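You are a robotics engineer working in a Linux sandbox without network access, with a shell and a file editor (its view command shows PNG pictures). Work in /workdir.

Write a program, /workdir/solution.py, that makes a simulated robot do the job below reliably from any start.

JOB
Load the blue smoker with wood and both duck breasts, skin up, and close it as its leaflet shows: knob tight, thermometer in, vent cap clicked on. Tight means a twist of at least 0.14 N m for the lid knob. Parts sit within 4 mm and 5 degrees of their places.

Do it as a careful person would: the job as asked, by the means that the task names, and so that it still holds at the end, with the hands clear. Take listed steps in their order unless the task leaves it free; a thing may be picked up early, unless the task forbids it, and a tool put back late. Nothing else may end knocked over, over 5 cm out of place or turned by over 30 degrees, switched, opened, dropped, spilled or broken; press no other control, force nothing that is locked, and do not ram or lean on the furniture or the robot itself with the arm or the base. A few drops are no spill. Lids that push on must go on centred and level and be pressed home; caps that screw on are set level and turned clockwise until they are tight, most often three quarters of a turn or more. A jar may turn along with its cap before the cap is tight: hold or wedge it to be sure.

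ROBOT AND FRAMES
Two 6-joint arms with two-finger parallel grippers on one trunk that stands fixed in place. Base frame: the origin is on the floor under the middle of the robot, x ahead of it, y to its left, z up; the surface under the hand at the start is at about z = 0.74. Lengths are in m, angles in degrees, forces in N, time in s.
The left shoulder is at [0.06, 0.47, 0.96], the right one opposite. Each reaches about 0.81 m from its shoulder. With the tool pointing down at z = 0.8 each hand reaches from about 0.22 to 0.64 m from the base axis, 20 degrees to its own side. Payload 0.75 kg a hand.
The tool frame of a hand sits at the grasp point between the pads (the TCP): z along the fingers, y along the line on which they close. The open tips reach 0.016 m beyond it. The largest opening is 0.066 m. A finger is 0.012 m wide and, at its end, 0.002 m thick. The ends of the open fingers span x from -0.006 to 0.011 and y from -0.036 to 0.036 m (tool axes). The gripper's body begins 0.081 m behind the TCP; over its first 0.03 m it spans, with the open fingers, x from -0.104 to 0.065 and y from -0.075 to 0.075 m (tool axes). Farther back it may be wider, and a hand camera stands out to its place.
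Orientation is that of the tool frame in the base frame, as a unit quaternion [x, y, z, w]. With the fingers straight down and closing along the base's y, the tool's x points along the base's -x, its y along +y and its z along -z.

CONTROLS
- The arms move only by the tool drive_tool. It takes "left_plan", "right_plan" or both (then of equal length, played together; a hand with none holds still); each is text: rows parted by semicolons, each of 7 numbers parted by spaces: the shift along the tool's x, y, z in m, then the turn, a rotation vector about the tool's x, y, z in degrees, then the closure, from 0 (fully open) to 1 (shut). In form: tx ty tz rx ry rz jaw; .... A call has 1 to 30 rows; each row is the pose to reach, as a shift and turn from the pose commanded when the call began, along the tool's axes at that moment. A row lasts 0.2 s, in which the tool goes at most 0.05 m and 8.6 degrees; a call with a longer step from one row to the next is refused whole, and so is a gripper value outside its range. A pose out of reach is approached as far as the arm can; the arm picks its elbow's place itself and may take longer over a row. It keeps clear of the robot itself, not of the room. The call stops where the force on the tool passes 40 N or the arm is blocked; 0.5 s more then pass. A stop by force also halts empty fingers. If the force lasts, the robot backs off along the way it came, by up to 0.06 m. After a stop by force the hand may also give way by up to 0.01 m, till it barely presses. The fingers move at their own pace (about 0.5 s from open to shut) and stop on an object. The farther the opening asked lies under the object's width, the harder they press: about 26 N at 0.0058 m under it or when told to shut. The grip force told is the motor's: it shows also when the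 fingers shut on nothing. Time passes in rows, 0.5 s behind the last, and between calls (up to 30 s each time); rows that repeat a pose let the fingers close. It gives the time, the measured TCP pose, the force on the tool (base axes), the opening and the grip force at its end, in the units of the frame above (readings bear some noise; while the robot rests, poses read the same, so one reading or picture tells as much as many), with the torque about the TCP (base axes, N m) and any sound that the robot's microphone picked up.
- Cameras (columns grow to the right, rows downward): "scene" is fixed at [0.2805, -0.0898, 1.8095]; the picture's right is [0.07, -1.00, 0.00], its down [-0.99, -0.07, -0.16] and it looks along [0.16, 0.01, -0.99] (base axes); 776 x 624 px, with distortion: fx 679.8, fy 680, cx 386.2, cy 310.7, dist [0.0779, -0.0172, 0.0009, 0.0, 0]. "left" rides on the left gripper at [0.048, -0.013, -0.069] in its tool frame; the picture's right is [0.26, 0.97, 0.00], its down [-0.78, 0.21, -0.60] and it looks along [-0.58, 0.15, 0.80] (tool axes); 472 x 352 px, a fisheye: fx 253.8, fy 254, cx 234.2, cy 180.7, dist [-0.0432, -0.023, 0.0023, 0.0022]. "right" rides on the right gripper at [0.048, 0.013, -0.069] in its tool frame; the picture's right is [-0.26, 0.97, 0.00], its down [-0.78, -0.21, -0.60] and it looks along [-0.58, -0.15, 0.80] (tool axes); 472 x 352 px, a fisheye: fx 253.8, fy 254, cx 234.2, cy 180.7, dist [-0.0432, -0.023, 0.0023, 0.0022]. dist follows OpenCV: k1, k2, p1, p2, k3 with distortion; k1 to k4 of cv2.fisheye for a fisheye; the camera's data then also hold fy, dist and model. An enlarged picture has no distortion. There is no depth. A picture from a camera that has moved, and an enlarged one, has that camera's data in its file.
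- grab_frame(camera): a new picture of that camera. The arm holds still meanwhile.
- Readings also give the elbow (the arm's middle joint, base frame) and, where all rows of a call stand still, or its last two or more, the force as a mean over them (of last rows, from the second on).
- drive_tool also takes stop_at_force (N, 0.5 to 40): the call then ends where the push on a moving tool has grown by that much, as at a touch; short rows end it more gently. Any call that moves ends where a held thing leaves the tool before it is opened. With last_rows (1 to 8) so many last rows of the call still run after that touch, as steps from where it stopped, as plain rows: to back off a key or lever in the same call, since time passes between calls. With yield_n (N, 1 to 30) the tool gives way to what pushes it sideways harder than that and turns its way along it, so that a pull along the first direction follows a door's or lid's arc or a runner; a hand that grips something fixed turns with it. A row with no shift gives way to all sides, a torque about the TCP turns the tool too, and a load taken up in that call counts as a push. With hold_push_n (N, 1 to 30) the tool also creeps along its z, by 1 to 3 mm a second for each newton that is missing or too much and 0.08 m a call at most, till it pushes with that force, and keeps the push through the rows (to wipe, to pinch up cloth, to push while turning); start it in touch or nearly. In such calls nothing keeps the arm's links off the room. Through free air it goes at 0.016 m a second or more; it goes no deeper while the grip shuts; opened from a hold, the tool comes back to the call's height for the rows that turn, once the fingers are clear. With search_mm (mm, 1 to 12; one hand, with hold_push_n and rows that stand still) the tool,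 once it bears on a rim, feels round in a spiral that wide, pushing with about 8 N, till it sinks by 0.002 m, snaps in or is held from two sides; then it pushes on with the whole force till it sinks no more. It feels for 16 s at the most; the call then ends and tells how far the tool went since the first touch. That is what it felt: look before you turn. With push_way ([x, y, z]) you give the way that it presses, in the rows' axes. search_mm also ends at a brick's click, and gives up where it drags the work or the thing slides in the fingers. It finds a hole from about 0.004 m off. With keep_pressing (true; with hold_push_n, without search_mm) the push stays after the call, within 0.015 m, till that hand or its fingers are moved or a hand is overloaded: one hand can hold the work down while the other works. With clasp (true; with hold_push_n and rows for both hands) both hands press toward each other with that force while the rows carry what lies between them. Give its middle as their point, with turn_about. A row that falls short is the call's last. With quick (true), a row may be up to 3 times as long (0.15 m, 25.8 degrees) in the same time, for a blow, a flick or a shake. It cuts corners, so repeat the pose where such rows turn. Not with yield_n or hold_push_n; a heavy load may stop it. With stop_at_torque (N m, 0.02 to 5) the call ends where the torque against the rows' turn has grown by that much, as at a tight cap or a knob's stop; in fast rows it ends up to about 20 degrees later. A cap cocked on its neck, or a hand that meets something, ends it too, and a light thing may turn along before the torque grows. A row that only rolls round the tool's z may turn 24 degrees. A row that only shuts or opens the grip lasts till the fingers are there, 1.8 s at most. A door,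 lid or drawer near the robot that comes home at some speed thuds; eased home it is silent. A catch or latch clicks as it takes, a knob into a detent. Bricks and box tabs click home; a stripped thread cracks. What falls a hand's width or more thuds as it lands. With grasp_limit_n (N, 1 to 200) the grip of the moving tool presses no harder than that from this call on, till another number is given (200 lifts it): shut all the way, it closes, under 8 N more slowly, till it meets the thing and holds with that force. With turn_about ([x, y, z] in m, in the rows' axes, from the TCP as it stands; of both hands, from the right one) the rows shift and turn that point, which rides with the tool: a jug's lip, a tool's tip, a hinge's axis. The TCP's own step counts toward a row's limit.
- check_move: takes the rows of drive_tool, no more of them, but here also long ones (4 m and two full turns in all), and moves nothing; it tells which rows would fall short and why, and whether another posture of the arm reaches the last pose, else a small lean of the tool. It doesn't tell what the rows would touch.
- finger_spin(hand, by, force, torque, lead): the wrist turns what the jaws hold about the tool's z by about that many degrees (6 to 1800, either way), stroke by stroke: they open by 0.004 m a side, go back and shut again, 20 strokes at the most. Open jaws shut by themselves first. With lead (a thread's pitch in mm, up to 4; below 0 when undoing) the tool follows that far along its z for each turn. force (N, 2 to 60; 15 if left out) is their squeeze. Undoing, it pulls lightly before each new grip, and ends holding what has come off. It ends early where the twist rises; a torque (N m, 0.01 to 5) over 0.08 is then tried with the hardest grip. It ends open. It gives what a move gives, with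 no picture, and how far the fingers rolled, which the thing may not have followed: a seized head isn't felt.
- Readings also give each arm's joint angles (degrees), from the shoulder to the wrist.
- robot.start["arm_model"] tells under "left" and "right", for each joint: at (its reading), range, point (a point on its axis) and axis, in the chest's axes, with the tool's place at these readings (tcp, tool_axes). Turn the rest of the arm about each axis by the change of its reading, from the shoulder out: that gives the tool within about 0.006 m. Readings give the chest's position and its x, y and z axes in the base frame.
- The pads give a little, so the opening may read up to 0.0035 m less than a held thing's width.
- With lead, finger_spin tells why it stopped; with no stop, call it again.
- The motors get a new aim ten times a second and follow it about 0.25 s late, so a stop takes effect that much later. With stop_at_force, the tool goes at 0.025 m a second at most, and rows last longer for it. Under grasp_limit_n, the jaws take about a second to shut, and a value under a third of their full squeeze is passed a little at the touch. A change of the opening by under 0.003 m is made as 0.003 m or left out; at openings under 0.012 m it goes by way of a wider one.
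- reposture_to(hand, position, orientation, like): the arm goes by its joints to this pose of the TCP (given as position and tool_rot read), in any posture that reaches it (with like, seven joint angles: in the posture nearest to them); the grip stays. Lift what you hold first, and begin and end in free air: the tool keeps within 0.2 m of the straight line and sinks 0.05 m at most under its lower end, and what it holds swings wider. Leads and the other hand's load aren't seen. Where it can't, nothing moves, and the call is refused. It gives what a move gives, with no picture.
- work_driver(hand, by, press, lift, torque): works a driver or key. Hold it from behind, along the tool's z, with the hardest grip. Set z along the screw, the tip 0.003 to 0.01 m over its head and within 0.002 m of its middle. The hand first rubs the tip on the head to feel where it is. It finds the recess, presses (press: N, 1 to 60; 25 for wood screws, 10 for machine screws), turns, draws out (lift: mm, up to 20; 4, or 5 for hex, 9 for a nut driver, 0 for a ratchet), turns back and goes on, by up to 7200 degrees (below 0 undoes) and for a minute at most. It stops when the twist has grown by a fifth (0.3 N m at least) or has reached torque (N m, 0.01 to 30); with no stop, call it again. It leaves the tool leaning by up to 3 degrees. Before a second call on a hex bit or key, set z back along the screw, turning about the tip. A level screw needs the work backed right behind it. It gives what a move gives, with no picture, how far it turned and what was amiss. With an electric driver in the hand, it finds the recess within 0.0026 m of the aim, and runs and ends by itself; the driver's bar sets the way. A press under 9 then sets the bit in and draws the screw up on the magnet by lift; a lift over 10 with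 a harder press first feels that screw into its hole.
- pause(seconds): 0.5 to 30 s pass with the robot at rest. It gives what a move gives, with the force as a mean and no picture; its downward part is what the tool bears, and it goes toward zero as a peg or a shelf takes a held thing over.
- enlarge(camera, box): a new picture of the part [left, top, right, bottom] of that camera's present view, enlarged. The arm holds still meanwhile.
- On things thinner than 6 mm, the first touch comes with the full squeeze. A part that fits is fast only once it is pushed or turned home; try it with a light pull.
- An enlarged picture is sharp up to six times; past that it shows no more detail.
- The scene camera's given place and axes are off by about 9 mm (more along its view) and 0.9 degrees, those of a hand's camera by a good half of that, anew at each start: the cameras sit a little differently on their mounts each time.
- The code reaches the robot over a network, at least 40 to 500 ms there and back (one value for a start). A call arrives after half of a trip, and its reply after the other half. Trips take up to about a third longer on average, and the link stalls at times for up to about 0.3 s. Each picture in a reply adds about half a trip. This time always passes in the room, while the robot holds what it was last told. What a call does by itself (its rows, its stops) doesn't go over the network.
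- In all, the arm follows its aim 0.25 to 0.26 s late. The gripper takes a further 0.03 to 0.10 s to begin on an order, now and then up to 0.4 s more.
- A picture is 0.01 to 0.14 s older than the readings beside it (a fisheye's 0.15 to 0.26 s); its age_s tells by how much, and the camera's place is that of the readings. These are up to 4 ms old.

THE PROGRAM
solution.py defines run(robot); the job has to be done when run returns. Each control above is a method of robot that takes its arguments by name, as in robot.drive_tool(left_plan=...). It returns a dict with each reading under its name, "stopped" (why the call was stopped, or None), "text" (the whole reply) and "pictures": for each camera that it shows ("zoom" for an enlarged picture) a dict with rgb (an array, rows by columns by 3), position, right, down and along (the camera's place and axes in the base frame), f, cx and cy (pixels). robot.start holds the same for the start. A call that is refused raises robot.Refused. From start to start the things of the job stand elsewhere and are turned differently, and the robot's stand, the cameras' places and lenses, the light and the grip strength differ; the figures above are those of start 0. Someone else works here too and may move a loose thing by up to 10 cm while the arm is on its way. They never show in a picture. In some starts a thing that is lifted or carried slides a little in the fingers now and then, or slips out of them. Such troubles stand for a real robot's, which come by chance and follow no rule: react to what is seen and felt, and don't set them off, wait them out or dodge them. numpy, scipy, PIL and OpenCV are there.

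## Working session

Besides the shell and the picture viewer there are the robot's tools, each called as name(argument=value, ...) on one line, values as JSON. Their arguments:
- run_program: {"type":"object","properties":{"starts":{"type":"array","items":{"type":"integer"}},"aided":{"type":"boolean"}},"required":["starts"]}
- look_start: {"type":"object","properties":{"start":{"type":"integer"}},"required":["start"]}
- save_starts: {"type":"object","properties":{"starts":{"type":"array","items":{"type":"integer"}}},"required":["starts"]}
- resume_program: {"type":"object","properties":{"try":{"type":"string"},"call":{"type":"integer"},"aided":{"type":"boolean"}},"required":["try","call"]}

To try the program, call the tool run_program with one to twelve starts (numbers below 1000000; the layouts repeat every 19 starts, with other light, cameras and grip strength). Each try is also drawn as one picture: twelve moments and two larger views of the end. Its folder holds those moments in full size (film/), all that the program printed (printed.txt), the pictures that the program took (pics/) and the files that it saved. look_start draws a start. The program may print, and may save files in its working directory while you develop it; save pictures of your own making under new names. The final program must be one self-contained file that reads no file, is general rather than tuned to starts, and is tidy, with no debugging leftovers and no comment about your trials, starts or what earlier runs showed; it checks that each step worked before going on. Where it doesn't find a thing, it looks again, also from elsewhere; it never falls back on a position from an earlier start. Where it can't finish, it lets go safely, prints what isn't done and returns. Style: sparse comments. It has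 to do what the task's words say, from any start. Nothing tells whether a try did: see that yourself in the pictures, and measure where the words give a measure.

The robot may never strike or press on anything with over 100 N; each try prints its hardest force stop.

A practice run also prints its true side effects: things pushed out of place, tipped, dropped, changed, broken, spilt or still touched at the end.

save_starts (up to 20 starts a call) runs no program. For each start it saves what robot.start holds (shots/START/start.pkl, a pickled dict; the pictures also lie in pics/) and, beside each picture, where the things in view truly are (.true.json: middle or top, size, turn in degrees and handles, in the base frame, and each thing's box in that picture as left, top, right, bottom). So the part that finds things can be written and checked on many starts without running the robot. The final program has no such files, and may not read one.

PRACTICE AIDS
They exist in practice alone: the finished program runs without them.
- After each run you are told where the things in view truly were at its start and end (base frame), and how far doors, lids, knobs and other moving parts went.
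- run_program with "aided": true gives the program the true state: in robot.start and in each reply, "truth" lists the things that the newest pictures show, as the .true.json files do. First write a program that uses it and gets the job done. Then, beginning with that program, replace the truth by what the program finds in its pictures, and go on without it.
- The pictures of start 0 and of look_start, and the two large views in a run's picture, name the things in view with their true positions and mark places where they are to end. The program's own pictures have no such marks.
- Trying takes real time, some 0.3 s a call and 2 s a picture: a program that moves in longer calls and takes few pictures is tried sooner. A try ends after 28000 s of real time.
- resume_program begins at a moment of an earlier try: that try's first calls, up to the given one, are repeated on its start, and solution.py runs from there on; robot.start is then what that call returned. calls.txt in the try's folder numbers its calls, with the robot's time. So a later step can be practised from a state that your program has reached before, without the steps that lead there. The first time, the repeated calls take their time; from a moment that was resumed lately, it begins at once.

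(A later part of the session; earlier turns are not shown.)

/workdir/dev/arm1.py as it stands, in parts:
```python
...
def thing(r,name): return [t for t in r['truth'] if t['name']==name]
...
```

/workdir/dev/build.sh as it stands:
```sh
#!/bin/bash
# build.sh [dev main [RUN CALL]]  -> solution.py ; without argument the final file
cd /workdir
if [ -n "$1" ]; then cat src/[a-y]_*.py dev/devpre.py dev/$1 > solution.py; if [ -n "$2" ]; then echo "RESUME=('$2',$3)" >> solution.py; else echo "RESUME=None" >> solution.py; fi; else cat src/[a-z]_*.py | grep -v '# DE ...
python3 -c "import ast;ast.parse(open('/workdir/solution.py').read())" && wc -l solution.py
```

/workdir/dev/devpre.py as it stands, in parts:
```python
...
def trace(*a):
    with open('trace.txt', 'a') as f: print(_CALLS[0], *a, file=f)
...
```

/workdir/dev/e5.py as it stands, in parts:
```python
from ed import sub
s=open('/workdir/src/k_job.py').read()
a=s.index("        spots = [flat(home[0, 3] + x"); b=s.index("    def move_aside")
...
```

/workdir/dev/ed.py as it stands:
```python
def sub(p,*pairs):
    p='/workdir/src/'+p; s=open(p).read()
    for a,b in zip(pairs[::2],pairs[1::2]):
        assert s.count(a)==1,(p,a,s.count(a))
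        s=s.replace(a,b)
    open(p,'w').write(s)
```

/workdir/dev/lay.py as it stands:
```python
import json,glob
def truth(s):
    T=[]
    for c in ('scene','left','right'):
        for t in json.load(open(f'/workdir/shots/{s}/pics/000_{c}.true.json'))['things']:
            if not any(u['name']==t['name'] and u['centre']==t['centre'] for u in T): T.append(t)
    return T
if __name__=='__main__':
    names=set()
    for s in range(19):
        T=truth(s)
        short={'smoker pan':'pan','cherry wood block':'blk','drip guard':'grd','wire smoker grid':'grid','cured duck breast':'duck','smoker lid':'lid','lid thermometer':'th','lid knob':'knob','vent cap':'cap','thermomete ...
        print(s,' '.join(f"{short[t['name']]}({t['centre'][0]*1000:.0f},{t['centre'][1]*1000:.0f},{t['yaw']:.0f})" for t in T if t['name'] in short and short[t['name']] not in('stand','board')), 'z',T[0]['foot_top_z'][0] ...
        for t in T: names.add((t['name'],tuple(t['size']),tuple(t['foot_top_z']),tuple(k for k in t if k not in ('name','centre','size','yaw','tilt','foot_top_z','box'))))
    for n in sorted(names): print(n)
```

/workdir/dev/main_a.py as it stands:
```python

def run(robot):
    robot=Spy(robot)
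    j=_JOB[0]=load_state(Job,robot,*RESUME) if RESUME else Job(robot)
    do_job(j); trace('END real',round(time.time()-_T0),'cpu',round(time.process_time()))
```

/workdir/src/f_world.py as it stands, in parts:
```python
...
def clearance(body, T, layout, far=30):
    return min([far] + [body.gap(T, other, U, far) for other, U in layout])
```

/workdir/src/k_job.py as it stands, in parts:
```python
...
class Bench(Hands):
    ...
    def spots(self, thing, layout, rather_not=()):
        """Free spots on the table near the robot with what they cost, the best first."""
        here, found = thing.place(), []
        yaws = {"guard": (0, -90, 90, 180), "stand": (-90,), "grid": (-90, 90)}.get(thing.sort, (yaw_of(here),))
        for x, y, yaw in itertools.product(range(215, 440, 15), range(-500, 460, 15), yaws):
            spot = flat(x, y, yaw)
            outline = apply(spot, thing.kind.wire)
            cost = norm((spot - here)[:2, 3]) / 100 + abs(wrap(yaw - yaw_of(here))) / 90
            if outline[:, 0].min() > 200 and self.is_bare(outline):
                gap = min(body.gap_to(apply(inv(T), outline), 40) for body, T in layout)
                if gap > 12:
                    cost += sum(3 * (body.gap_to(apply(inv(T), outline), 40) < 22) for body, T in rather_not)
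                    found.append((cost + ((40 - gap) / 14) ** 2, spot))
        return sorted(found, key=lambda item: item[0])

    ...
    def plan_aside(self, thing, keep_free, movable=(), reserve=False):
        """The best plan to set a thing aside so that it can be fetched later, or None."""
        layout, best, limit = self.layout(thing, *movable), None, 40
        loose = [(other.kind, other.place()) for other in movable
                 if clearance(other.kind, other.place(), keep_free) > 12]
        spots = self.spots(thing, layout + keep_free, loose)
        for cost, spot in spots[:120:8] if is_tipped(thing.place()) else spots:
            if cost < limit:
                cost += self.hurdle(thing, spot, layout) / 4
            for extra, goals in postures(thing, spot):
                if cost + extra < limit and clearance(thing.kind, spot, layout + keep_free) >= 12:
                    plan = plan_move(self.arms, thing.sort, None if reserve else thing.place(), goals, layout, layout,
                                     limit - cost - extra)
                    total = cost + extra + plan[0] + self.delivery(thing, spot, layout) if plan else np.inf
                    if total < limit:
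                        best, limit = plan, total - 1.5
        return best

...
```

View /workdir/shots/6/pics/000_scene.png

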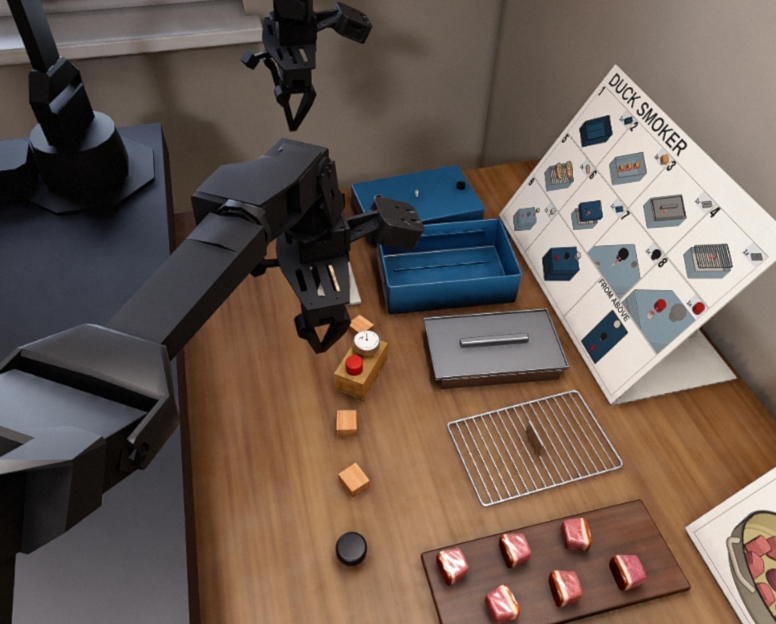

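```bash
cd /workdir/dev; cat > /tmp/e2.py <<'EOF'
from ed import sub
sub('k_job.py',
'''                if gap > 12:
''','''                if gap > (8 if thing.sort == "guard" else 13):
''',
'''                if cost + extra < limit and clearance(thing.kind, spot, layout + keep_free) >= 12:''',
'''                if cost + extra < limit and clearance(thing.kind, spot, layout + keep_free) > 8:''')
EOF
PYTHONPATH=. python3 /tmp/e2.py; python3 dry.py 6 | cut -c1-700
d=$(ls -d ../runs/032*33); grep -E "GRASP|!!!|FORCED|FIND| as |INSPECT" $d/trace.txt | sed -E 's/ +/ /g' | cut -c1-190 | tail -75
```

```text
6 13s stand>l(180,5,8)(275,175,-90)c1 block 1>r(-3,0,8)(425,-125,80)c0 block 2>l(-93,0,8)(290,280,125)c0 drag guard l(91,45,10)(478,16) guard>l(91,35,10)(260,-185,180)c6 drag pan l(91,30,8)(568,11) drag pan l(0,25,7)(343,11) drag pan l(0,20,7)(298,11) bl:l(0,8)132/64 bl:r(0,8)78/66 bl:r(0,8)94/75 gu:r(0,10)120/67 gr:r(26,10)44/95 du:l(0,8)116/63 du:l(0,8)101/79 li:l(0,10)64/71 kn:r(0,8)115/62 ca:l(0,8)112/81 th:l(0,8)120/52 stand>l(0,35,8)(494,24,-107)c5 drag stand l(0,35,0)(461,24) drag stand r(178,31,0)(438,24) home [-24.   0. -22.]
1704 as 0 [216. 238. 740.] None True 0.0 -> [216. 238. 740.] 0
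1704 as 0 [674. 268. 740.] None True 0.0 -> [674. 268. 740.] 0
1704 as 0 [712. 278. 740.] None True 0.0 -> [712. 278. 740.] 0
1704 as 0 [698. 240. 740.] None True 0.0 -> [698. 240. 740.] 0
1704 FIND thermometer None [(0.58, array([173.8, 238. ]), 90), (0.58, array([265.8, 233.5]), 90), (0.55, array([181. , 268.1]), 68), (0.54, array([257.9, 231.8]), 68), (0.49, array([187.4, 2
1704 as 90 [173.8 238. 758. ] None False -0.04 -> [173.8 238. 758. ] 90
1704 as 90 [269.1 226.6 798. ] None False 0.39 -> [271.7 225.4 797.6] 93
1704 as 68 [181. 268.1 741.9] None True 0.0 -> [181. 268.1 741.9] 68
1704 as 68 [257.9 231.8 741.9] None False 0.48 -> [261.5 234. 741.7] 58
1704 as 68 [187.4 214.4 741.9] None True 0.0 -> [187.4 214.4 741.9] 68
1704 as 90 [179.3 273.1 758. ] None True 0.0 -> [179.3 273.1 758. ] 90
1704 as 68 [250.6 275.6 741.9] None True 0.44 -> [256.8 276.9 741.8] 67
1704 as 180 [214. 250. 792.4] None True 0.1 -> [214. 250. 792.4] 180
1704 as 90 [226. 191.8 758. ] None False -0.04 -> [226. 191.8 758. ] 90
1708 FIND thermometer near [(0.57, array([176.2, 250.5]), 90), (0.52, array([180.1, 250.2]), 68), (0.49, array([268.3, 246. ]), 68), (0.49, array([272.6, 221. ]), 90), (0.45, array([287.2, 2
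1708 as 90 [176.2 250.6 758. ] None False 0.41 -> [178.7 248.9 758.4] 90
1708 as 68 [180.1 250.3 741.9] None True 0.71 -> [176.3 245.7 741.9] 68
1710 INSPECT knob 0.96 [ 0.1 -0. 39.9] 0.1 0.0
1710 !!! no hand can bring the cap
1712 FIND thermometer near [(0.59, array([191.9, 268.8]), 90), (0.59, array([268.2, 242. ]), 90), (0.57, array([270.3, 242. ]), 68), (0.56, array([228., 248.]), 180), (0.55, array([201.9, 27
1713 as 90 [191.9 268.9 758. ] None False -0.04 -> [191.9 268.9 758. ] 90
1714 as 90 [265.8 236. 798. ] None False 0.38 -> [265.5 234.5 797.7] 91
1715 as 68 [267.8 236.1 781.9] None False -0.04 -> [267.8 236.1 781.9] 68
1716 as 180 [228. 248. 792.4] None False 0.47 -> [228.2 245.5 792. ] 173
1717 as 68 [201.9 279. 741.9] None False -0.04 -> [201.9 279. 741.9] 68
1718 as 90 [224. 191.8 758. ] None False -0.04 -> [224. 191.8 758. ] 90
1719 as 0 [222. 238. 740.] None False -0.04 -> [222. 238. 740.] 0
1720 as 68 [193.4 220.4 741.9] None False -0.04 -> [193.4 220.4 741.9] 68
1721 as 68 [248.1 197. 741.9] None False -0.04 -> [248.1 197. 741.9] 68
1721 FIND thermometer None [(0.51, array([214., 236.]), 0), (0.43, array([ 426., -470.]), 0), (0.43, array([ 436., -270.]), 0), (0.31, array([ 420., -524.]), 0)]
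1722 as 0 [214. 236. 740.] None True 0.0 -> [214. 236. 740.] 0
1723 as 0 [ 426. -470. 740.] None True 0.0 -> [ 426. -470. 740.] 0
1724 as 0 [ 436. -270. 740.] None True 0.0 -> [ 436. -270. 740.] 0
1725 as 0 [ 420. -524. 740.] None True 0.0 -> [ 420. -524. 740.] 0
1725 FIND thermometer None [(0.69, array([ 448.3, -509.2]), 68), (0.59, array([ 375. , -475.9]), 68), (0.59, array([268.2, 242. ]), 90), (0.58, array([ 367.4, -543. ]), 90), (0.57, array([ 3
1726 as 68 [ 448.3 -509.2 741.9] None True 0.41 -> [ 445.6 -509.7 741.8] 68
1727 as 68 [ 375. -475.9 741.9] None True 0.0 -> [ 375. -475.9 741.9] 68
1728 as 90 [265.8 236. 798. ] None False 0.38 -> [265.5 234.5 797.7] 91
1729 as 90 [ 367.4 -543. 758. ] None True 0.0 -> [ 367.4 -543. 758. ] 90
1730 as 68 [ 391.4 -452.4 741.9] None True 0.0 -> [ 391.4 -452.4 741.9] 68
1731 as 68 [267.8 236.1 781.9] None False -0.04 -> [267.8 236.1 781.9] 68
1732 as 90 [ 451.1 -505.3 758. ] None True 0.0 -> [ 451.1 -505.3 758. ] 90
1733 as 90 [178.2 250.5 758. ] None True 0.0 -> [178.2 250.5 758. ] 90
1734 as 180 [220. 246. 792.4] None True 0.1 -> [220. 246. 792.4] 180
1737 FIND thermometer near [(0.58, array([174.2, 250.5]), 90), (0.58, array([187.4, 214.4]), 68), (0.56, array([265.8, 233.5]), 90), (0.54, array([185.4, 277.6]), 68), (0.54, array([257.9, 2
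1737 as 90 [174.2 250.6 758. ] None False -0.04 -> [174.2 250.6 758. ] 90
1737 as 68 [187.4 214.4 741.9] None True 0.0 -> [187.4 214.4 741.9] 68
1737 as 90 [269.1 226.8 798. ] None False 0.41 -> [271.5 226.1 797.5] 93
1737 as 68 [185.4 277.6 741.9] None True 0.45 -> [187.2 276.5 741.8] 68
1737 as 68 [257.9 235.8 741.9] None False 0.39 -> [261.5 236.5 741.3] 61
1737 as 180 [218. 248. 792.4] None True 0.1 -> [218. 248. 792.4] 180
1737 as 68 [251.6 282.6 741.9] None False -0.04 -> [251.6 282.6 741.9] 68
1737 as 90 [209. 286.6 758. ] None False -0.04 -> [209. 286.6 758. ] 90
1737 as 90 [228.5 190.2 758. ] None False 0.45 -> [230.7 189.9 757.7] 93
1737 FIND thermometer None [(0.36, array([218., 238.]), 0), (0.27, array([710., 278.]), 0), (0.26, array([676., 270.]), 0), (0.24, array([674., 148.]), 0)]
1737 as 0 [218. 238. 740.] None True 0.0 -> [218. 238. 740.] 0
1737 as 0 [710. 278. 740.] None True 0.0 -> [710. 278. 740.] 0
1737 as 0 [676. 270. 740.] None True 0.0 -> [676. 270. 740.] 0
1737 as 0 [674. 148. 740.] None True 0.0 -> [674. 148. 740.] 0
1737 FIND thermometer None [(0.58, array([265.8, 231.5]), 90), (0.58, array([174.2, 250.5]), 90), (0.55, array([257.9, 231.8]), 68), (0.54, array([175.2, 260.3]), 68), (0.48, array([192.4, 2
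1737 as 90 [269.1 225.1 798. ] None False 0.38 -> [271.3 224.9 797.8] 92
1737 as 90 [174.2 250.5 758. ] None False 0.39 -> [171.9 248.2 758. ] 97
1737 as 68 [257.9 231.8 741.9] None False 0.49 -> [261.1 233.5 742. ] 58
1737 as 68 [175.2 260.3 741.9] None False -0.04 -> [175.2 260.3 741.9] 68
1737 as 68 [192.4 209.4 741.9] None True 0.0 -> [192.4 209.4 741.9] 68
1737 as 68 [209.7 284.8 741.9] None False -0.04 -> [209.7 284.8 741.9] 68
1737 as 180 [216. 248. 792.4] None True 0.1 -> [216. 248. 792.4] 180
1737 as 90 [209. 286.6 758. ] None False -0.04 -> [209. 286.6 758. ] 90
1737 as 90 [226. 191.8 758. ] None False -0.04 -> [226. 191.8 758. ] 90
1741 FIND thermometer near [(0.56, array([176.2, 250.5]), 90), (0.51, array([180.1, 250.2]), 68), (0.46, array([271.8, 252.5]), 90), (0.46, array([268.3, 246. ]), 68), (0.45, array([287.2, 2
1741 as 90 [176.2 250.5 758. ] None False 0.42 -> [178.9 249. 758.3] 88
1741 as 68 [180.1 250.2 741.9] None True 0.7 -> [176.7 245.9 741.9] 68
1741 as 90 [174.2 211.4 758. ] None False -0.04 -> [174.2 211.4 758. ] 90
1743 INSPECT knob 0.91 [ 0.1 -0. 39.9] 0.1 0.0
1743 !!! no hand can bring the cap
```

```bash
cd /workdir; dev/build.sh main_a.py
```

```text
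2152 solution.py
```

run_program(starts=[25,37,29,20], aided=true)

```text
start 25: the program ran to its end; ended at 1447 s after 942 calls; force stops 0; side effects: none; picture: runs/033_start25/film.png
truly, at the start (base frame, m): smoker pan middle [0.589, 0.183, 0.771], turned -97.0 degrees; cherry wood block middle [0.375, -0.054, 0.748], turned 80.0 degrees; cherry wood block middle [0.431, 0.106, 0.748], turned 125.0 degrees; cherry wood block middle [0.367, -0.139, 0.748], turned -65.0 degrees; drip guard middle [0.608, 0.016, 0.758], turned -98.0 degrees; wire smoker grid middle [0.606, -0.142, 0.755], turned -87.0 degrees; cured duck breast middle [0.416, 0.374, 0.761], turned -93.0 degrees; cured duck breast middle [0.414, 0.23, 0.761], turned -89.0 degrees; smoker lid middle [0.592, 0.356, 0.766], turned -87.0 degrees; lid thermometer middle [0.426, 0.038, 0.772], turned -129.0 degrees; lid knob middle [0.344, -0.227, 0.754], turned -109.0 degrees; vent cap middle [0.4, 0.007, 0.788], turned 51.0 degrees; thermometer stand middle [0.414, 0.024, 0.76], turned -129.0 degrees; smoked duck chunk middle [0.449, -0.274, 0.762], turned 99.0 degrees; narrow meat board middle [0.415, 0.302, 0.744], turned -91.0 degrees; smoked duck chunk middle [0.523, -0.274, 0.762], turned 90.0 degrees
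truly, at the end (base frame, m): smoker pan middle [0.298, 0.015, 0.771], turned -91.0 degrees; smoker lid middle [0.299, 0.014, 0.821], turned -91.0 degrees; lid thermometer middle [0.382, 0.012, 0.835], turned -92.0 degrees; lid knob middle [0.299, 0.014, 0.849], turned -133.0 degrees; vent cap middle [0.229, 0.016, 0.844], turned 88.0 degrees
The duck is 3.7 mm and 0.2 degrees off its place.
Setback: the stand is not where it was.
Setback: the stand is not where it was.
Setback: the stand is not where it was.
The smoker is loaded and closed.

start 37: the program ran to its end; ended at 1216 s after 825 calls; force stops 0; side effects: none; picture: runs/033_start37/film.png
truly, at the start (base frame, m): smoker pan middle [0.587, -0.032, 0.771], turned -92.0 degrees; cherry wood block middle [0.336, 0.023, 0.748], turned 103.0 degrees; cherry wood block middle [0.419, -0.367, 0.748], turned -87.0 degrees; cherry wood block middle [0.431, -0.259, 0.748], turned 137.0 degrees; drip guard middle [0.597, -0.188, 0.758], turned -90.0 degrees; wire smoker grid middle [0.587, -0.348, 0.755], turned -81.0 degrees; cured duck breast middle [0.431, 0.152, 0.761], turned -92.0 degrees; cured duck breast middle [0.431, 0.008, 0.761], turned -88.0 degrees; smoker lid middle [0.59, 0.167, 0.766], turned -85.0 degrees; lid thermometer middle [0.403, -0.147, 0.772], turned -126.0 degrees; lid knob middle [0.305, -0.259, 0.754], turned -52.0 degrees; vent cap middle [0.379, -0.179, 0.788], turned 54.0 degrees; thermometer stand middle [0.392, -0.162, 0.76], turned -126.0 degrees; narrow meat board middle [0.431, 0.08, 0.744], turned -90.0 degrees; smoked duck chunk middle [0.449, -0.474, 0.762], turned 99.0 degrees; smoked duck chunk middle [0.523, -0.474, 0.762], turned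 90.0 degrees
truly, at the end (base frame, m): smoker pan middle [0.294, -0.148, 0.771], turned -90.0 degrees; smoker lid middle [0.294, -0.148, 0.821], turned -90.0 degrees; lid thermometer middle [0.377, -0.148, 0.835], turned -89.0 degrees; lid knob middle [0.294, -0.148, 0.849], turned -140.0 degrees; vent cap middle [0.224, -0.147, 0.844], turned 86.0 degrees
Setback: the pan is not where it was.
The duck is 2.8 mm and 1.1 degrees off its place.
The smoker is loaded and closed.

start 29: the program ran to its end; ended at 1516 s after 1041 calls; force stops 2, the hardest at 40 N; side effects: none; picture: runs/033_start29/film.png
truly, at the start (base frame, m): smoker pan middle [0.593, 0.182, 0.771], turned -91.0 degrees; cherry wood block middle [0.465, -0.001, 0.748], turned 74.0 degrees; cherry wood block middle [0.325, 0.206, 0.748], turned -179.0 degrees; cherry wood block middle [0.452, -0.198, 0.748], turned -40.0 degrees; drip guard middle [0.599, 0.024, 0.758], turned -93.0 degrees; wire smoker grid middle [0.62, -0.139, 0.755], turned -95.0 degrees; cured duck breast middle [0.438, 0.34, 0.761], turned -93.0 degrees; cured duck breast middle [0.435, 0.196, 0.761], turned -89.0 degrees; smoker lid middle [0.603, 0.366, 0.766], turned -92.0 degrees; lid thermometer middle [0.389, 0.066, 0.772], turned -104.0 degrees; lid knob middle [0.373, -0.228, 0.754], turned -172.0 degrees; vent cap middle [0.379, 0.027, 0.788], turned 76.0 degrees; narrow meat board middle [0.436, 0.268, 0.744], turned -91.0 degrees; thermometer stand middle [0.384, 0.048, 0.76], turned -104.0 degrees; smoked duck chunk middle [0.449, -0.274, 0.762], turned 99.0 degrees; smoked duck chunk middle [0.523, -0.274, 0.762], turned 90.0 degrees
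truly, at the end (base frame, m): smoker pan middle [0.3, 0.016, 0.771], turned -91.0 degrees; smoker lid middle [0.301, 0.015, 0.821], turned -91.0 degrees; lid thermometer middle [0.384, 0.014, 0.835], turned -91.0 degrees; lid knob middle [0.301, 0.015, 0.849], turned 150.0 degrees; vent cap middle [0.231, 0.016, 0.844], turned 90.0 degrees
Setback: the pan is not where it was.
The block is 3.1 mm and 2.5 degrees off its place.
Setback: the right arm stopped: stopped in row 4 (right hand): the force on the tool passed its limit at 40 N (the readings are from after the stop); the commanded pose is now the measured one.
Setback: the right arm stopped: stopped in row 4 (right hand): the force on the tool passed its limit at 40 N (the readings are from after the stop); the commanded pose is now the measured one.
The duck is 3.4 mm and 0.3 degrees off its place.
The thermometer is 2.6 mm and 0.0 degrees off its place.
The smoker is loaded and closed.

start 20: the program ran to its end; ended at 1525 s after 939 calls; force stops 0; side effects: none; picture: runs/033_start20/film.png
truly, at the start (base frame, m): smoker pan middle [0.591, 0.065, 0.771], turned -91.0 degrees; cherry wood block middle [0.47, -0.051, 0.748], turned 79.0 degrees; cherry wood block middle [0.352, -0.181, 0.748], turned 134.0 degrees; cherry wood block middle [0.369, -0.258, 0.748], turned -73.0 degrees; drip guard middle [0.602, -0.086, 0.758], turned -89.0 degrees; wire smoker grid middle [0.544, -0.238, 0.755], turned -87.0 degrees; cured duck breast middle [0.424, 0.248, 0.761], turned -104.0 degrees; cured duck breast middle [0.395, 0.107, 0.761], turned -100.0 degrees; smoker lid middle [0.589, 0.232, 0.766], turned -89.0 degrees; lid thermometer middle [0.398, -0.06, 0.772],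 turned -85.0 degrees; lid knob middle [0.295, -0.261, 0.754], turned 142.0 degrees; vent cap middle [0.402, -0.1, 0.788], turned 95.0 degrees; thermometer stand middle [0.4, -0.078, 0.76], turned -85.0 degrees; narrow meat board middle [0.409, 0.178, 0.744], turned -102.0 degrees; smoked duck chunk middle [0.449, -0.374, 0.762], turned 99.0 degrees; smoked duck chunk middle [0.523, -0.374, 0.762], turned 90.0 degrees
truly, at the end (base frame, m): smoker pan middle [0.296, -0.053, 0.771], turned -88.0 degrees; smoker lid middle [0.295, -0.053, 0.821], turned -88.0 degrees; lid thermometer middle [0.377, -0.049, 0.835], turned -88.0 degrees; lid knob middle [0.295, -0.053, 0.849], turned 58.0 degrees; vent cap middle [0.225, -0.055, 0.844], turned 140.0 degrees
Setback: the guard is not where it was.
The block is 3.1 mm and 2.3 degrees off its place.
The block is 4.2 mm and 0.2 degrees off its place.
Setback: the fingers closed to 34 mm on the block.
Setback: the duck is not where it was.
Setback: the duck is not where it was.
The smoker is loaded and closed.
```

View /workdir/runs/033_start25/film.png

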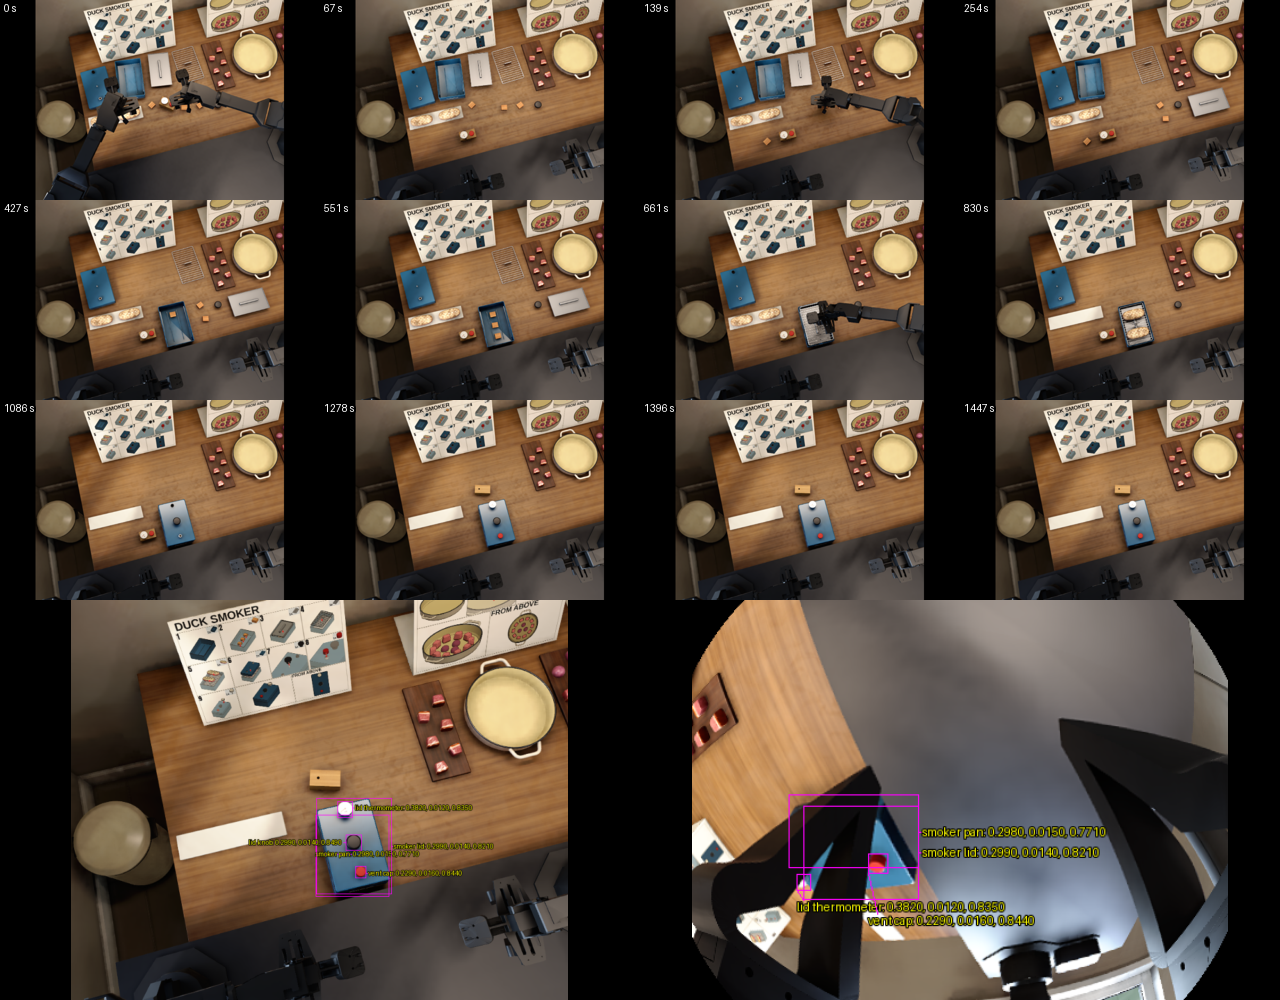

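```bash
cd /workdir
for d in runs/033*; do echo "== $d"; grep -E "GRASP|REST|INSPECT|!!!|END" $d/trace.txt | sed -E 's/([0-9]\.[0-9])[0-9]+/\1/g; s/ +/ /g' | awk '{ if ($2=="GRASP") printf "%s G:%s%s ", $1, substr($3,1,4), substr($4,1,1); else if ($2=="REST") printf "R%s ", $NF; else if ($2=="INSPECT") printf "I(%s,%s) ", $(NF-1), $NF; else printf "\n%s\n", substr($0,1,70) }'; done
```

```text
== runs/033_start20
25 G:stanr 57 G:bloc3 88 G:guarr 
93 !!! the guard is not where it was
99 G:guarr 135 G:panl 159 G:panr 181 G:panr 207 G:panr 227 G:bloc1 R1.0 I(3.1,2.3) 271 G:bloc1 I(4.2,0.2) 299 G:bloc1 
313 !!! the fingers closed to 34 mm on the block
323 G:bloc1 R1.0 I(0.5,0.5) 363 G:bloc3 R2.2 I(0.6,0.4) I(1.9,0.2) 408 G:bloc2 R-0.3 I(0.6,0.4) I(1.3,2.7) I(1.0,0.0) 454 G:guarr R-0.2 I(2.2,0.1) 503 G:gridr R2.0 I(1.6,0.0) 548 G:duck2 
555 !!! the duck is not where it was
I(1.6,0.0) 559 G:duck2 
566 !!! the duck is not where it was
I(1.7,0.0) 570 G:duck1 R-1.0 I(0.8,0.4) 620 G:duck2 R-2.3 I(0.9,0.5) I(1.0,0.6) 665 G:lidl R0.2 706 G:knobr R-0.6 I(0.2,0.0) 744 G:knobr I(0.2,0.0) 793 G:capr R-0.8 I(0.5,0.0) 832 G:capr I(0.5,0.0) 852 G:therr R26.4 R-4.2 I(0.8,0.0) 890 G:stanr I(0.8,0.0) 924 G:stanr I(0.5,0.0) 
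939 END real 1348 cpu 102
== runs/033_start25
20 G:stanl 50 G:bloc2 79 G:bloc3 108 G:guarl 132 G:guarr 162 G:panl 186 G:panl 209 G:panl 230 G:bloc2 R0.9 I(1.0,0.9) 272 G:bloc1 R0.2 I(0.9,1.5) I(1.1,1.3) 307 G:bloc3 R0.1 I(1.1,2.0) I(1.0,1.3) I(1.2,1.0) 351 G:guarr R1.2 I(1.2,0.1) 402 G:gridr R1.2 I(0.8,0.3) 439 G:duck2 R-0.5 I(0.4,0.7) 483 G:duck1 R-0.6 I(3.7,0.2) I(0.6,0.6) 522 G:duck1 I(2.3,0.0) I(0.6,0.6) 548 G:lidl R1.0 597 G:knobr R-0.3 I(0.5,0.0) 629 G:knobl I(0.3,0.0) 688 G:capl R-1.5 I(0.1,0.0) 722 G:capl I(0.2,0.0) 744 G:therl R29.6 R-0.2 I(0.4,0.0) 777 G:stanl I(0.4,0.0) 814 G:stanl I(0.4,0.0) 873 G:stanl 
878 !!! the stand is not where it was
I(0.4,0.0) 896 G:stanl 
901 !!! the stand is not where it was
I(0.4,0.0) 919 G:stanl 
924 !!! the stand is not where it was
I(0.3,0.0) 
942 END real 1309 cpu 129
== runs/033_start29
19 G:stanl 49 G:bloc2 76 G:knobr 103 G:bloc1 136 G:guarl 160 G:guarr 191 G:panl 
198 !!! the pan is not where it was
210 G:panl 234 G:panl 261 G:panl 284 G:bloc3 R1.0 I(0.8,0.5) 335 G:bloc2 R1.0 I(3.1,2.5) I(0.6,0.8) 374 G:bloc2 I(1.3,0.1) I(0.6,1.0) 405 G:bloc1 
416 !!! the right arm stopped: stopped in row 4 (right hand): the forc
I(2.3,0.8) I(0.7,1.2) 420 G:bloc1 
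431 !!! the right arm stopped: stopped in row 4 (right hand): the forc
I(2.3,1.0) I(0.7,1.2) 436 G:bloc1 R0.0 I(1.9,0.3) I(1.5,0.1) I(0.7,1.3) 481 G:guarr R0.7 I(0.9,0.1) 528 G:gridr R2.9 I(1.7,0.0) 571 G:duck2 R0.8 I(0.9,0.5) 608 G:duck1 R0.3 I(3.4,0.3) I(0.8,0.4) 651 G:duck1 I(1.3,0.2) I(0.5,0.5) 682 G:lidl R5.4 R5.6 R2.1 745 G:knobr R-0.5 I(0.4,0.0) 779 G:knobl I(0.4,0.0) 831 G:capl R-1.0 I(1.3,0.0) 875 G:capl I(1.1,0.0) 896 G:therl R-0.4 I(2.3,0.0) 939 G:stanl I(2.6,0.0) 976 G:stanl I(2.6,0.0) 998 G:therl R-0.4 I(2.1,0.0) 
1041 END real 1371 cpu 127
== runs/033_start37
19 G:stanr 56 G:guarr 88 G:panr 
95 !!! the pan is not where it was
100 G:panr 121 G:panr 144 G:panr 163 G:bloc1 R1.2 I(1.5,0.7) 209 G:bloc2 R1.9 I(1.6,0.7) I(1.1,1.3) 248 G:bloc3 R0.1 I(1.6,0.7) I(1.1,1.4) I(1.0,1.1) 288 G:guarr R-0.1 I(0.3,0.6) 337 G:gridr R0.3 I(2.0,0.1) 386 G:duck2 R0.3 I(0.3,0.6) 429 G:duck1 R-1.3 I(2.8,1.1) I(0.5,0.8) 487 G:duck1 I(2.6,0.1) I(0.6,0.9) 521 G:lidl R0.2 563 G:knobr R-0.7 I(0.2,0.0) 598 G:knobr I(0.1,0.0) 639 G:capr R-1.1 I(0.4,0.0) 670 G:capr I(0.2,0.0) 689 G:therr R0.2 I(0.5,0.0) 729 G:stanr I(0.6,0.0) 764 G:stanr I(0.4,0.0) 779 G:stanr I(0.4,0.0) 795 G:stanr I(0.3,0.0) 810 G:stanr I(0.3,0.0) 
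825 END real 1116 cpu 84
```

```bash
cd /workdir; cat > dev/tr.sh <<'EOF'
#!/bin/bash
# tr.sh RUN from to [regex] [cols]
awk -v a=$2 -v b=$3 '$1>=a && $1<=b' /workdir/runs/$1*/trace.txt | grep -E "${4:-.}" | sed -E 's/([0-9]\.[0-9]{2})[0-9]+/\1/g; s/ +/ /g; s/\[ /[/g' | cut -c1-${5:-170}
EOF
chmod +x dev/tr.sh; dev/tr.sh 033_start29 405 417 "GRASP|look|play|jump|AUDIT|!!!|fit block 1" 220; echo; dev/tr.sh 033_start29 436 448 "GRASP|look|play|jump|AUDIT|!!!" 
```

```text
405 AUDIT block 2 vs pan err [-1.2 -2. -0.2] yaw -0.1 tilt est 0.2 true 0 true rel [-1. 2. 3.5] yaw -180.0
405 AUDIT block 3 vs pan err [-1.1 -2.1 -0.2] yaw 0.0 tilt est 0.3 true 0 true rel [-2. 57. 3.5] yaw 1.0
405 GRASP block 1 right (87, 0, 8) [393.3 -335.4 740. ]
406 jump right [395.1 -333.4 915. ] q [21.4 7. 110.5 2.1 61.4 -27. ] miss [0.1 -0.1 -0. 0.1 0.1 -0.2] 
407 play right 3 dev [0.2 0.2 0.6 -0.2 0.3 0. ] F [-8.8 -3.5 1.2] w 66.0 {'grasp_limit_n': 200} 
408 look right #131 at [395.5 -332.8 915.6] q [21.5 6.9 110.4 2. 61.4 -27.3]
409 play right 10 dev [-0. 0.1 -0.2 0.2 0.4 -0.5] F [3.6 2.4 6. ] w 45.9 {} 
410 look right #132 at [396.5 -333.1 816. ] q [21.2 18.2 116.8 2.5 43.6 -27.8]
410 fit block 1 ok 0.86 67 [0.3 -2. 0.9 0.2 0. -0.1] sd [1.2 1.3 1.6 0.7 0.7 1.2]
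410 fit block 1 ok 0.54 44 [0.2 0.7 0. -0.1 -0. 0.1] sd [1.2 1.3 1.6 0.7 0.7 1.2]
411 play right 6 dev [0.1 0.1 -0.1 0.1 0.2 -0.3] F [3.9 1.5 6. ] w 45.9 {} 
412 look right #133 at [396.4 -334.3 781.7] q [21.2 23. 117.7 2.1 37.9 -27.3]
412 fit block 1 ok 0.87 69 [-0.2 -0.1 0.1 0.2 -0.2 -0. ] sd [0.8 0.8 1.2 0.7 0.7 1. ]
412 fit block 1 BAD 0.36 28 [1. 1.1 -0.2 -0.2 0.2 0.3] sd [0.8 0.8 1.2 0.7 0.7 1. ]
413 play right 6 dev [0.1 -0. -0.1 -0.2 0.4 0. ] F [1. 0. 9.3] w 45.9 {} 
414 play right 5 dev [-0. -1.1 -0.1 -0.2 0.9 0.6] F [-4. -1.5 25. ] w 45.6 {} 
415 play right 5 dev [-0.2 -1.8 -0.1 -0.4 1. 0.9] F [-6.8 -3.6 33.1] w 45.6 {} 
416 play right 4 dev [-0.1 -2.6 -0. -0.4 1.1 1.4] F [2.3 0.1 4.1] w 45.6 {} stopped in row 4 (right hand): the force on the tool passed its limit at 40 N (the readings are from after the stop); the commanded pose is now 
416 !!! the right arm stopped: stopped in row 4 (right hand): the force on the tool passed its limit at 40 N (the readings are from after the stop); the commanded pose is now the measured one
417 play right 14 dev [-0. 2.7 1.1 0.1 -0.4 -0.2] F [0.6 0.6 -8.8] w 45.9 {} 

436 AUDIT block 2 vs pan err [0. -2.2 -0.2] yaw 1.0 tilt est 0.2 true 0 true rel [-1. 2. 3.5] yaw -180.0
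436 AUDIT block 3 vs pan err [-1.2 -2.1 -0.2] yaw 0.2 tilt est 0.3 true 0 true rel [-2. 57. 3.5] yaw 1.0
436 GRASP block 1 right (87, 5, 8) [393.9 -336.5 740. ]
437 jump right [394.8 -335.5 915. ] q [19.8 4.2 114.2 5. 56.2 -30.1] miss [0.1 -0.2 0. 0.1 -0.2 -0.2] 
438 play right 3 dev [0.1 0. -0. -0.1 0.1 -0. ] F [2.9 0.5 2.1] w 66.0 {'grasp_limit_n': 200} 
439 look right #141 at [395.2 -335.2 915.9] q [19.8 4. 114.3 5. 55.9 -30.4]
440 play right 9 dev [0.1 -0. 0.1 -0.2 0.3 0.1] F [3.3 1.4 5. ] w 45.9 {} 
441 look right #142 at [395. -335.8 816.3] q [19.7 15.8 120.9 5.9 37.5 -31.8]
442 play right 6 dev [-0.2 0.1 -0.1 0.3 0.3 -0.6] F [4. 1.4 6.1] w 45.9 {} 
443 look right #143 at [395.4 -335. 782.3] q [19.7 21. 121.6 7. 31.8 -33. ]
444 play right 6 dev [-0.2 0.1 0.2 0.2 0. -0.4] F [-0.3 -0.9 5.5] w 45.9 {} 
445 play right 5 dev [-0.1 -0.2 0.2 -0.2 0.4 0.3] F [-3.8 -2. 11.3] w 45.9 {} 
446 play right 3 dev [0.2 -0.4 0.2 -0.1 0.4 0.3] F [-5. -0.9 13.8] w 45.6 {} 
447 play right 2 dev [0.2 -0.6 0.2 -0.2 0.4 0.4] F [-8.9 -3.5 15.7] w 45.6 {} 
448 play right 2 dev [0.2 -0.7 0.2 -0.2 0.4 0.4] F [-10.4 -3.1 18.8] w 45.6 {} 
```

```bash
cd /workdir; for r in 25:483:548 29:608:682 37:429:521; do IFS=: read s a b <<< "$r"; echo == $s; dev/tr.sh 033_start$s $a $b "GRASP|AUDIT duck 1|REST|INSPECT duck 1" 150; done
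```

```text
== 25
483 GRASP duck 1 left (0, 0, 8) [410.4 233.5 748. ]
493 AUDIT duck 1 vs world err [-3.7 4.2 0.1] yaw 0.8 tilt est 0.0 true 0 
500 AUDIT duck 1 vs pan err [1.3 -1.2 -0.4] yaw 0.4 tilt est 0.9 true 1 true rel [0.8 -46. 80. ] yaw 0.0
501 AUDIT duck 1 vs pan err [2. -1.2 -0.6] yaw 0.3 tilt est 0.9 true 1 true rel [0.8 -47. 80. ] yaw 0.0
505 AUDIT duck 1 vs pan err [1.6 -0.6 -1.2] yaw 0.9 tilt est 0.2 true 0 true rel [-1.2 -48. 57. ] yaw -1.0
506 AUDIT duck 1 vs pan err [1.6 -0.6 -1.2] yaw 0.9 tilt est 0.1 true 0 true rel [-1.2 -48. 57. ] yaw -1.0
509 REST duck -0.69
513 AUDIT duck 1 vs pan err [2.3 -0.6 -0.8] yaw 1.2 tilt est 0.3 true 0 true rel [-1.1 -49. 50. ] yaw -1.0
514 AUDIT duck 1 vs pan err [2.3 -0.6 -0.8] yaw 1.2 tilt est 0.3 true 0 true rel [-1.1 -49. 50. ] yaw -1.0
518 AUDIT duck 1 vs pan err [0.2 0.2 -0.5] yaw 1.2 tilt est 0.3 true 0 true rel [-1.1 -49. 50. ] yaw -1.0
522 INSPECT duck 1 0.56 [-2.1 -49.6 49.5] 3.7 0.2
522 AUDIT duck 1 vs pan err [-0.6 0.9 -0.5] yaw 0.8 tilt est 0.3 true 0 true rel [-1.1 -49. 50. ] yaw -1.0
522 GRASP duck 1 left (0, 3, 8) [247.2 20. 789.4]
534 AUDIT duck 1 vs world err [-1.5 2.1 -0.7] yaw 1.0 tilt est 0.3 true 0 
536 AUDIT duck 1 vs pan err [1. -0.9 -0.6] yaw 0.8 tilt est 1.1 true 0 true rel [-2.1 -49. 50. ] yaw -1.0
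539 AUDIT duck 1 vs pan err [1.5 -0.6 -1.3] yaw 0.0 tilt est 1.2 true 0 true rel [-1.2 -48. 52. ] yaw 0.0
540 AUDIT duck 1 vs pan err [1.5 -0.6 -1.3] yaw -0.0 tilt est 1.2 true 0 true rel [-1.2 -48. 52. ] yaw 0.0
544 AUDIT duck 1 vs pan err [-0.4 -0.2 -0.5] yaw 0.0 tilt est 0.3 true 0 true rel [-1.2 -47. 50. ] yaw 0.0
548 INSPECT duck 1 0.65 [-1.8 -48.1 49.5] 2.3 0.0
548 AUDIT duck 1 vs pan err [-1. 0.6 -0.5] yaw 0.0 tilt est 0.3 true 0 true rel [-1.2 -47. 50. ] yaw 0.0
548 GRASP lid left (165, 0, 10) [587.8 362.5 740.3]
== 29
608 GRASP duck 1 left (0, 0, 8) [428.2 198.2 747.9]
624 AUDIT duck 1 vs world err [-6.7 2.7 -0.1] yaw 0.2 tilt est 0.0 true 0 
631 AUDIT duck 1 vs pan err [2.9 -0.6 0.2] yaw -0.2 tilt est 0.5 true 1 true rel [-0.2 -48. 77. ] yaw 0.0
632 AUDIT duck 1 vs pan err [2.7 -0.4 0. ] yaw -0.3 tilt est 0.4 true 1 true rel [-0.2 -48. 77. ] yaw 0.0
636 AUDIT duck 1 vs pan err [2.9 -0.7 0.4] yaw -0.6 tilt est 0.6 true 0 true rel [-0.1 -49. 55. ] yaw 1.0
637 AUDIT duck 1 vs pan err [2.9 -0.7 0.4] yaw -0.6 tilt est 0.6 true 0 true rel [-0.1 -49. 55. ] yaw 1.0
640 REST duck 0.31
642 AUDIT duck 1 vs pan err [2.6 -1.1 -0.2] yaw 0.2 tilt est 0.9 true 0 true rel [-0.1 -49. 50. ] yaw 0.0
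643 AUDIT duck 1 vs pan err [2.6 -1.1 -0.2] yaw 0.2 tilt est 0.9 true 0 true rel [-0.1 -49. 50. ] yaw 0.0
647 AUDIT duck 1 vs pan err [2.3 -1.6 -0.4] yaw 0.6 tilt est 0.3 true 0 true rel [-0.1 -49. 50. ] yaw 0.0
651 INSPECT duck 1 0.54 [1.1 -49.9 49.5] 3.4 0.3
651 AUDIT duck 1 vs pan err [-0.8 -1.5 -0.3] yaw 0.3 tilt est 0.3 true 0 true rel [-0.1 -49. 50. ] yaw 0.0
651 GRASP duck 1 left (0, 3, 8) [243.6 18.2 789.1]
661 AUDIT duck 1 vs world err [-6.5 1. -0.9] yaw 1.1 tilt est 0.3 true 0 
663 AUDIT duck 1 vs pan err [-0.7 -0.5 -0.2] yaw 0.2 tilt est 1.3 true 0 true rel [-0.1 -50. 50. ] yaw 0.0
668 AUDIT duck 1 vs pan err [-0.6 -0.8 -0. ] yaw -0.3 tilt est 1.5 true 1 true rel [-0.1 -49. 50. ] yaw 0.0
669 AUDIT duck 1 vs pan err [-0.6 -0.8 -0. ] yaw -0.3 tilt est 1.5 true 1 true rel [-0.1 -49. 50. ] yaw 0.0
673 AUDIT duck 1 vs pan err [-0.1 -0.7 0.3] yaw -0.2 tilt est 1.5 true 0 true rel [-0.2 -46. 50. ] yaw 0.0
674 AUDIT duck 1 vs pan err [-0.1 -0.7 0.4] yaw -0.2 tilt est 1.5 true 0 true rel [-0.2 -46. 50. ] yaw 0.0
678 AUDIT duck 1 vs pan err [-0.7 -1.9 -0.3] yaw 0.4 tilt est 0.3 true 0 true rel [-1.2 -46. 50. ] yaw 0.0
682 INSPECT duck 1 0.55 [0.1 -47.9 49.5] 1.3 0.2
682 AUDIT duck 1 vs pan err [-1.8 -1.6 -0.3] yaw -0.2 tilt est 0.3 true 0 true rel [-1.2 -46. 50. ] yaw 0.0
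682 GRASP lid left (-60, 0, 10) [595.7 370.9 740.3]
== 37
429 GRASP duck 1 left (0, 30, 8) [438.2 146.7 747.9]
439 AUDIT duck 1 vs world err [4.6 -4.1 -0.1] yaw -0.5 tilt est 0.0 true 0 
446 AUDIT duck 1 vs pan err [0.9 1.2 -1.4] yaw 0.0 tilt est 0.7 true 2 true rel [-2. -46. 73.] yaw 2.0
447 AUDIT duck 1 vs pan err [0.9 1.2 -1.5] yaw -0.0 tilt est 0.7 true 2 true rel [-2. -46. 73.] yaw 2.0
449 AUDIT duck 1 vs pan err [1.5 0.5 -2.1] yaw -0.0 tilt est 0.3 true 1 true rel [1. -48. 78.] yaw 0.0
450 AUDIT duck 1 vs pan err [1.5 0.5 -2.1] yaw -0.0 tilt est 0.3 true 1 true rel [1. -48. 78.] yaw 0.0
455 AUDIT duck 1 vs pan err [0.9 1.2 -2.1] yaw -0.4 tilt est 0.8 true 2 true rel [-0. -48. 57.] yaw 0.0
456 AUDIT duck 1 vs pan err [0.9 1.2 -2.1] yaw -0.4 tilt est 0.8 true 2 true rel [-0. -48. 57.] yaw 0.0
460 AUDIT duck 1 vs pan err [0.9 0.6 -2.1] yaw -0.1 tilt est 0.8 true 2 true rel [-0. -47. 58.] yaw 0.0
461 AUDIT duck 1 vs pan err [0.9 0.6 -2.1] yaw -0.1 tilt est 0.8 true 2 true rel [-0. -47. 58.] yaw 0.0
464 REST duck -1.38
468 AUDIT duck 1 vs pan err [-3.7 -1.7 -1.3] yaw -1.6 tilt est 1.2 true 0 true rel [-0. -48. 51.] yaw 0.0
469 AUDIT duck 1 vs pan err [-3.7 -1.1 -1.6] yaw -0.8 tilt est 1.0 true 0 true rel [-0. -48. 51.] yaw 0.0
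473 AUDIT duck 1 vs pan err [-3.3 -0.8 -1.1] yaw -1.2 tilt est 0.7 true 0 true rel [-2. -43. 51.] yaw 1.0
474 AUDIT duck 1 vs pan err [-3.3 -0.8 -1.1] yaw -1.2 tilt est 0.7 true 0 true rel [-2. -43. 51.] yaw 1.0
478 AUDIT duck 1 vs pan err [-4. -1.2 -1.6] yaw -1.0 tilt est 0.1 true 0 true rel [-1. -43. 53.] yaw 1.0
479 AUDIT duck 1 vs pan err [-4. -1.2 -1.6] yaw -1.0 tilt est 0.1 true 0 true rel [-1. -43. 53.] yaw 1.0
483 AUDIT duck 1 vs pan err [-2. -2.6 -0.4] yaw -0.3 tilt est 0.3 true 0 true rel [-2. -44. 50.] yaw 1.0
487 INSPECT duck 1 0.57 [-1.2 -44.1 49.5] 2.8 1.1
487 AUDIT duck 1 vs pan err [-0.1 -0.5 -0.4] yaw 0.1 tilt est 0.3 true 0 true rel [-2. -44. 50.] yaw 1.0
487 GRASP duck 1 right (180, 3, 4.5) [252.9 -150.1 789.6]
500 AUDIT duck 1 vs world err [3.7 -3.3 -0.4] yaw -0.4 tilt est 0.3 true 0 
502 AUDIT duck 1 vs pan err [2.1 0.5 0.1] yaw -0.3 tilt est 1.3 true 0 true rel [-1. -43. 50.] yaw 1.0
508 AUDIT duck 1 vs pan err [2.8 0.1 -0.3] yaw 0.2 tilt est 0.5 true 1 true rel [1. -49. 52.] yaw 0.0
509 AUDIT duck 1 vs pan err [2.8 0.2 -0.3] yaw 0.2 tilt est 0.5 true 1 true rel [1. -49. 52.] yaw 0.0
512 AUDIT duck 1 vs pan err [2.5 -0.5 0.2] yaw 0.0 tilt est 0.9 true 0 true rel [-0. -49. 52.] yaw 0.0
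513 AUDIT duck 1 vs pan err [2.5 -0.5 0.2] yaw 0.0 tilt est 0.9 true 1 true rel [-0. -49. 52.] yaw 0.0
517 AUDIT duck 1 vs pan err [1.1 -0.5 -0.4] yaw -0.5 tilt est 0.3 true 0 true rel [-1. -49. 50.] yaw 0.0
521 INSPECT duck 1 0.49 [-0.6 -49.1 49.5] 2.6 0.1
521 AUDIT duck 1 vs pan err [-0.1 -0. -0.4] yaw 0.1 tilt est 0.3 true 0 true rel [-1. -49. 50.] yaw 0.0
521 GRASP lid left (15, 35, 10) [594.3 163. 740.1]
```

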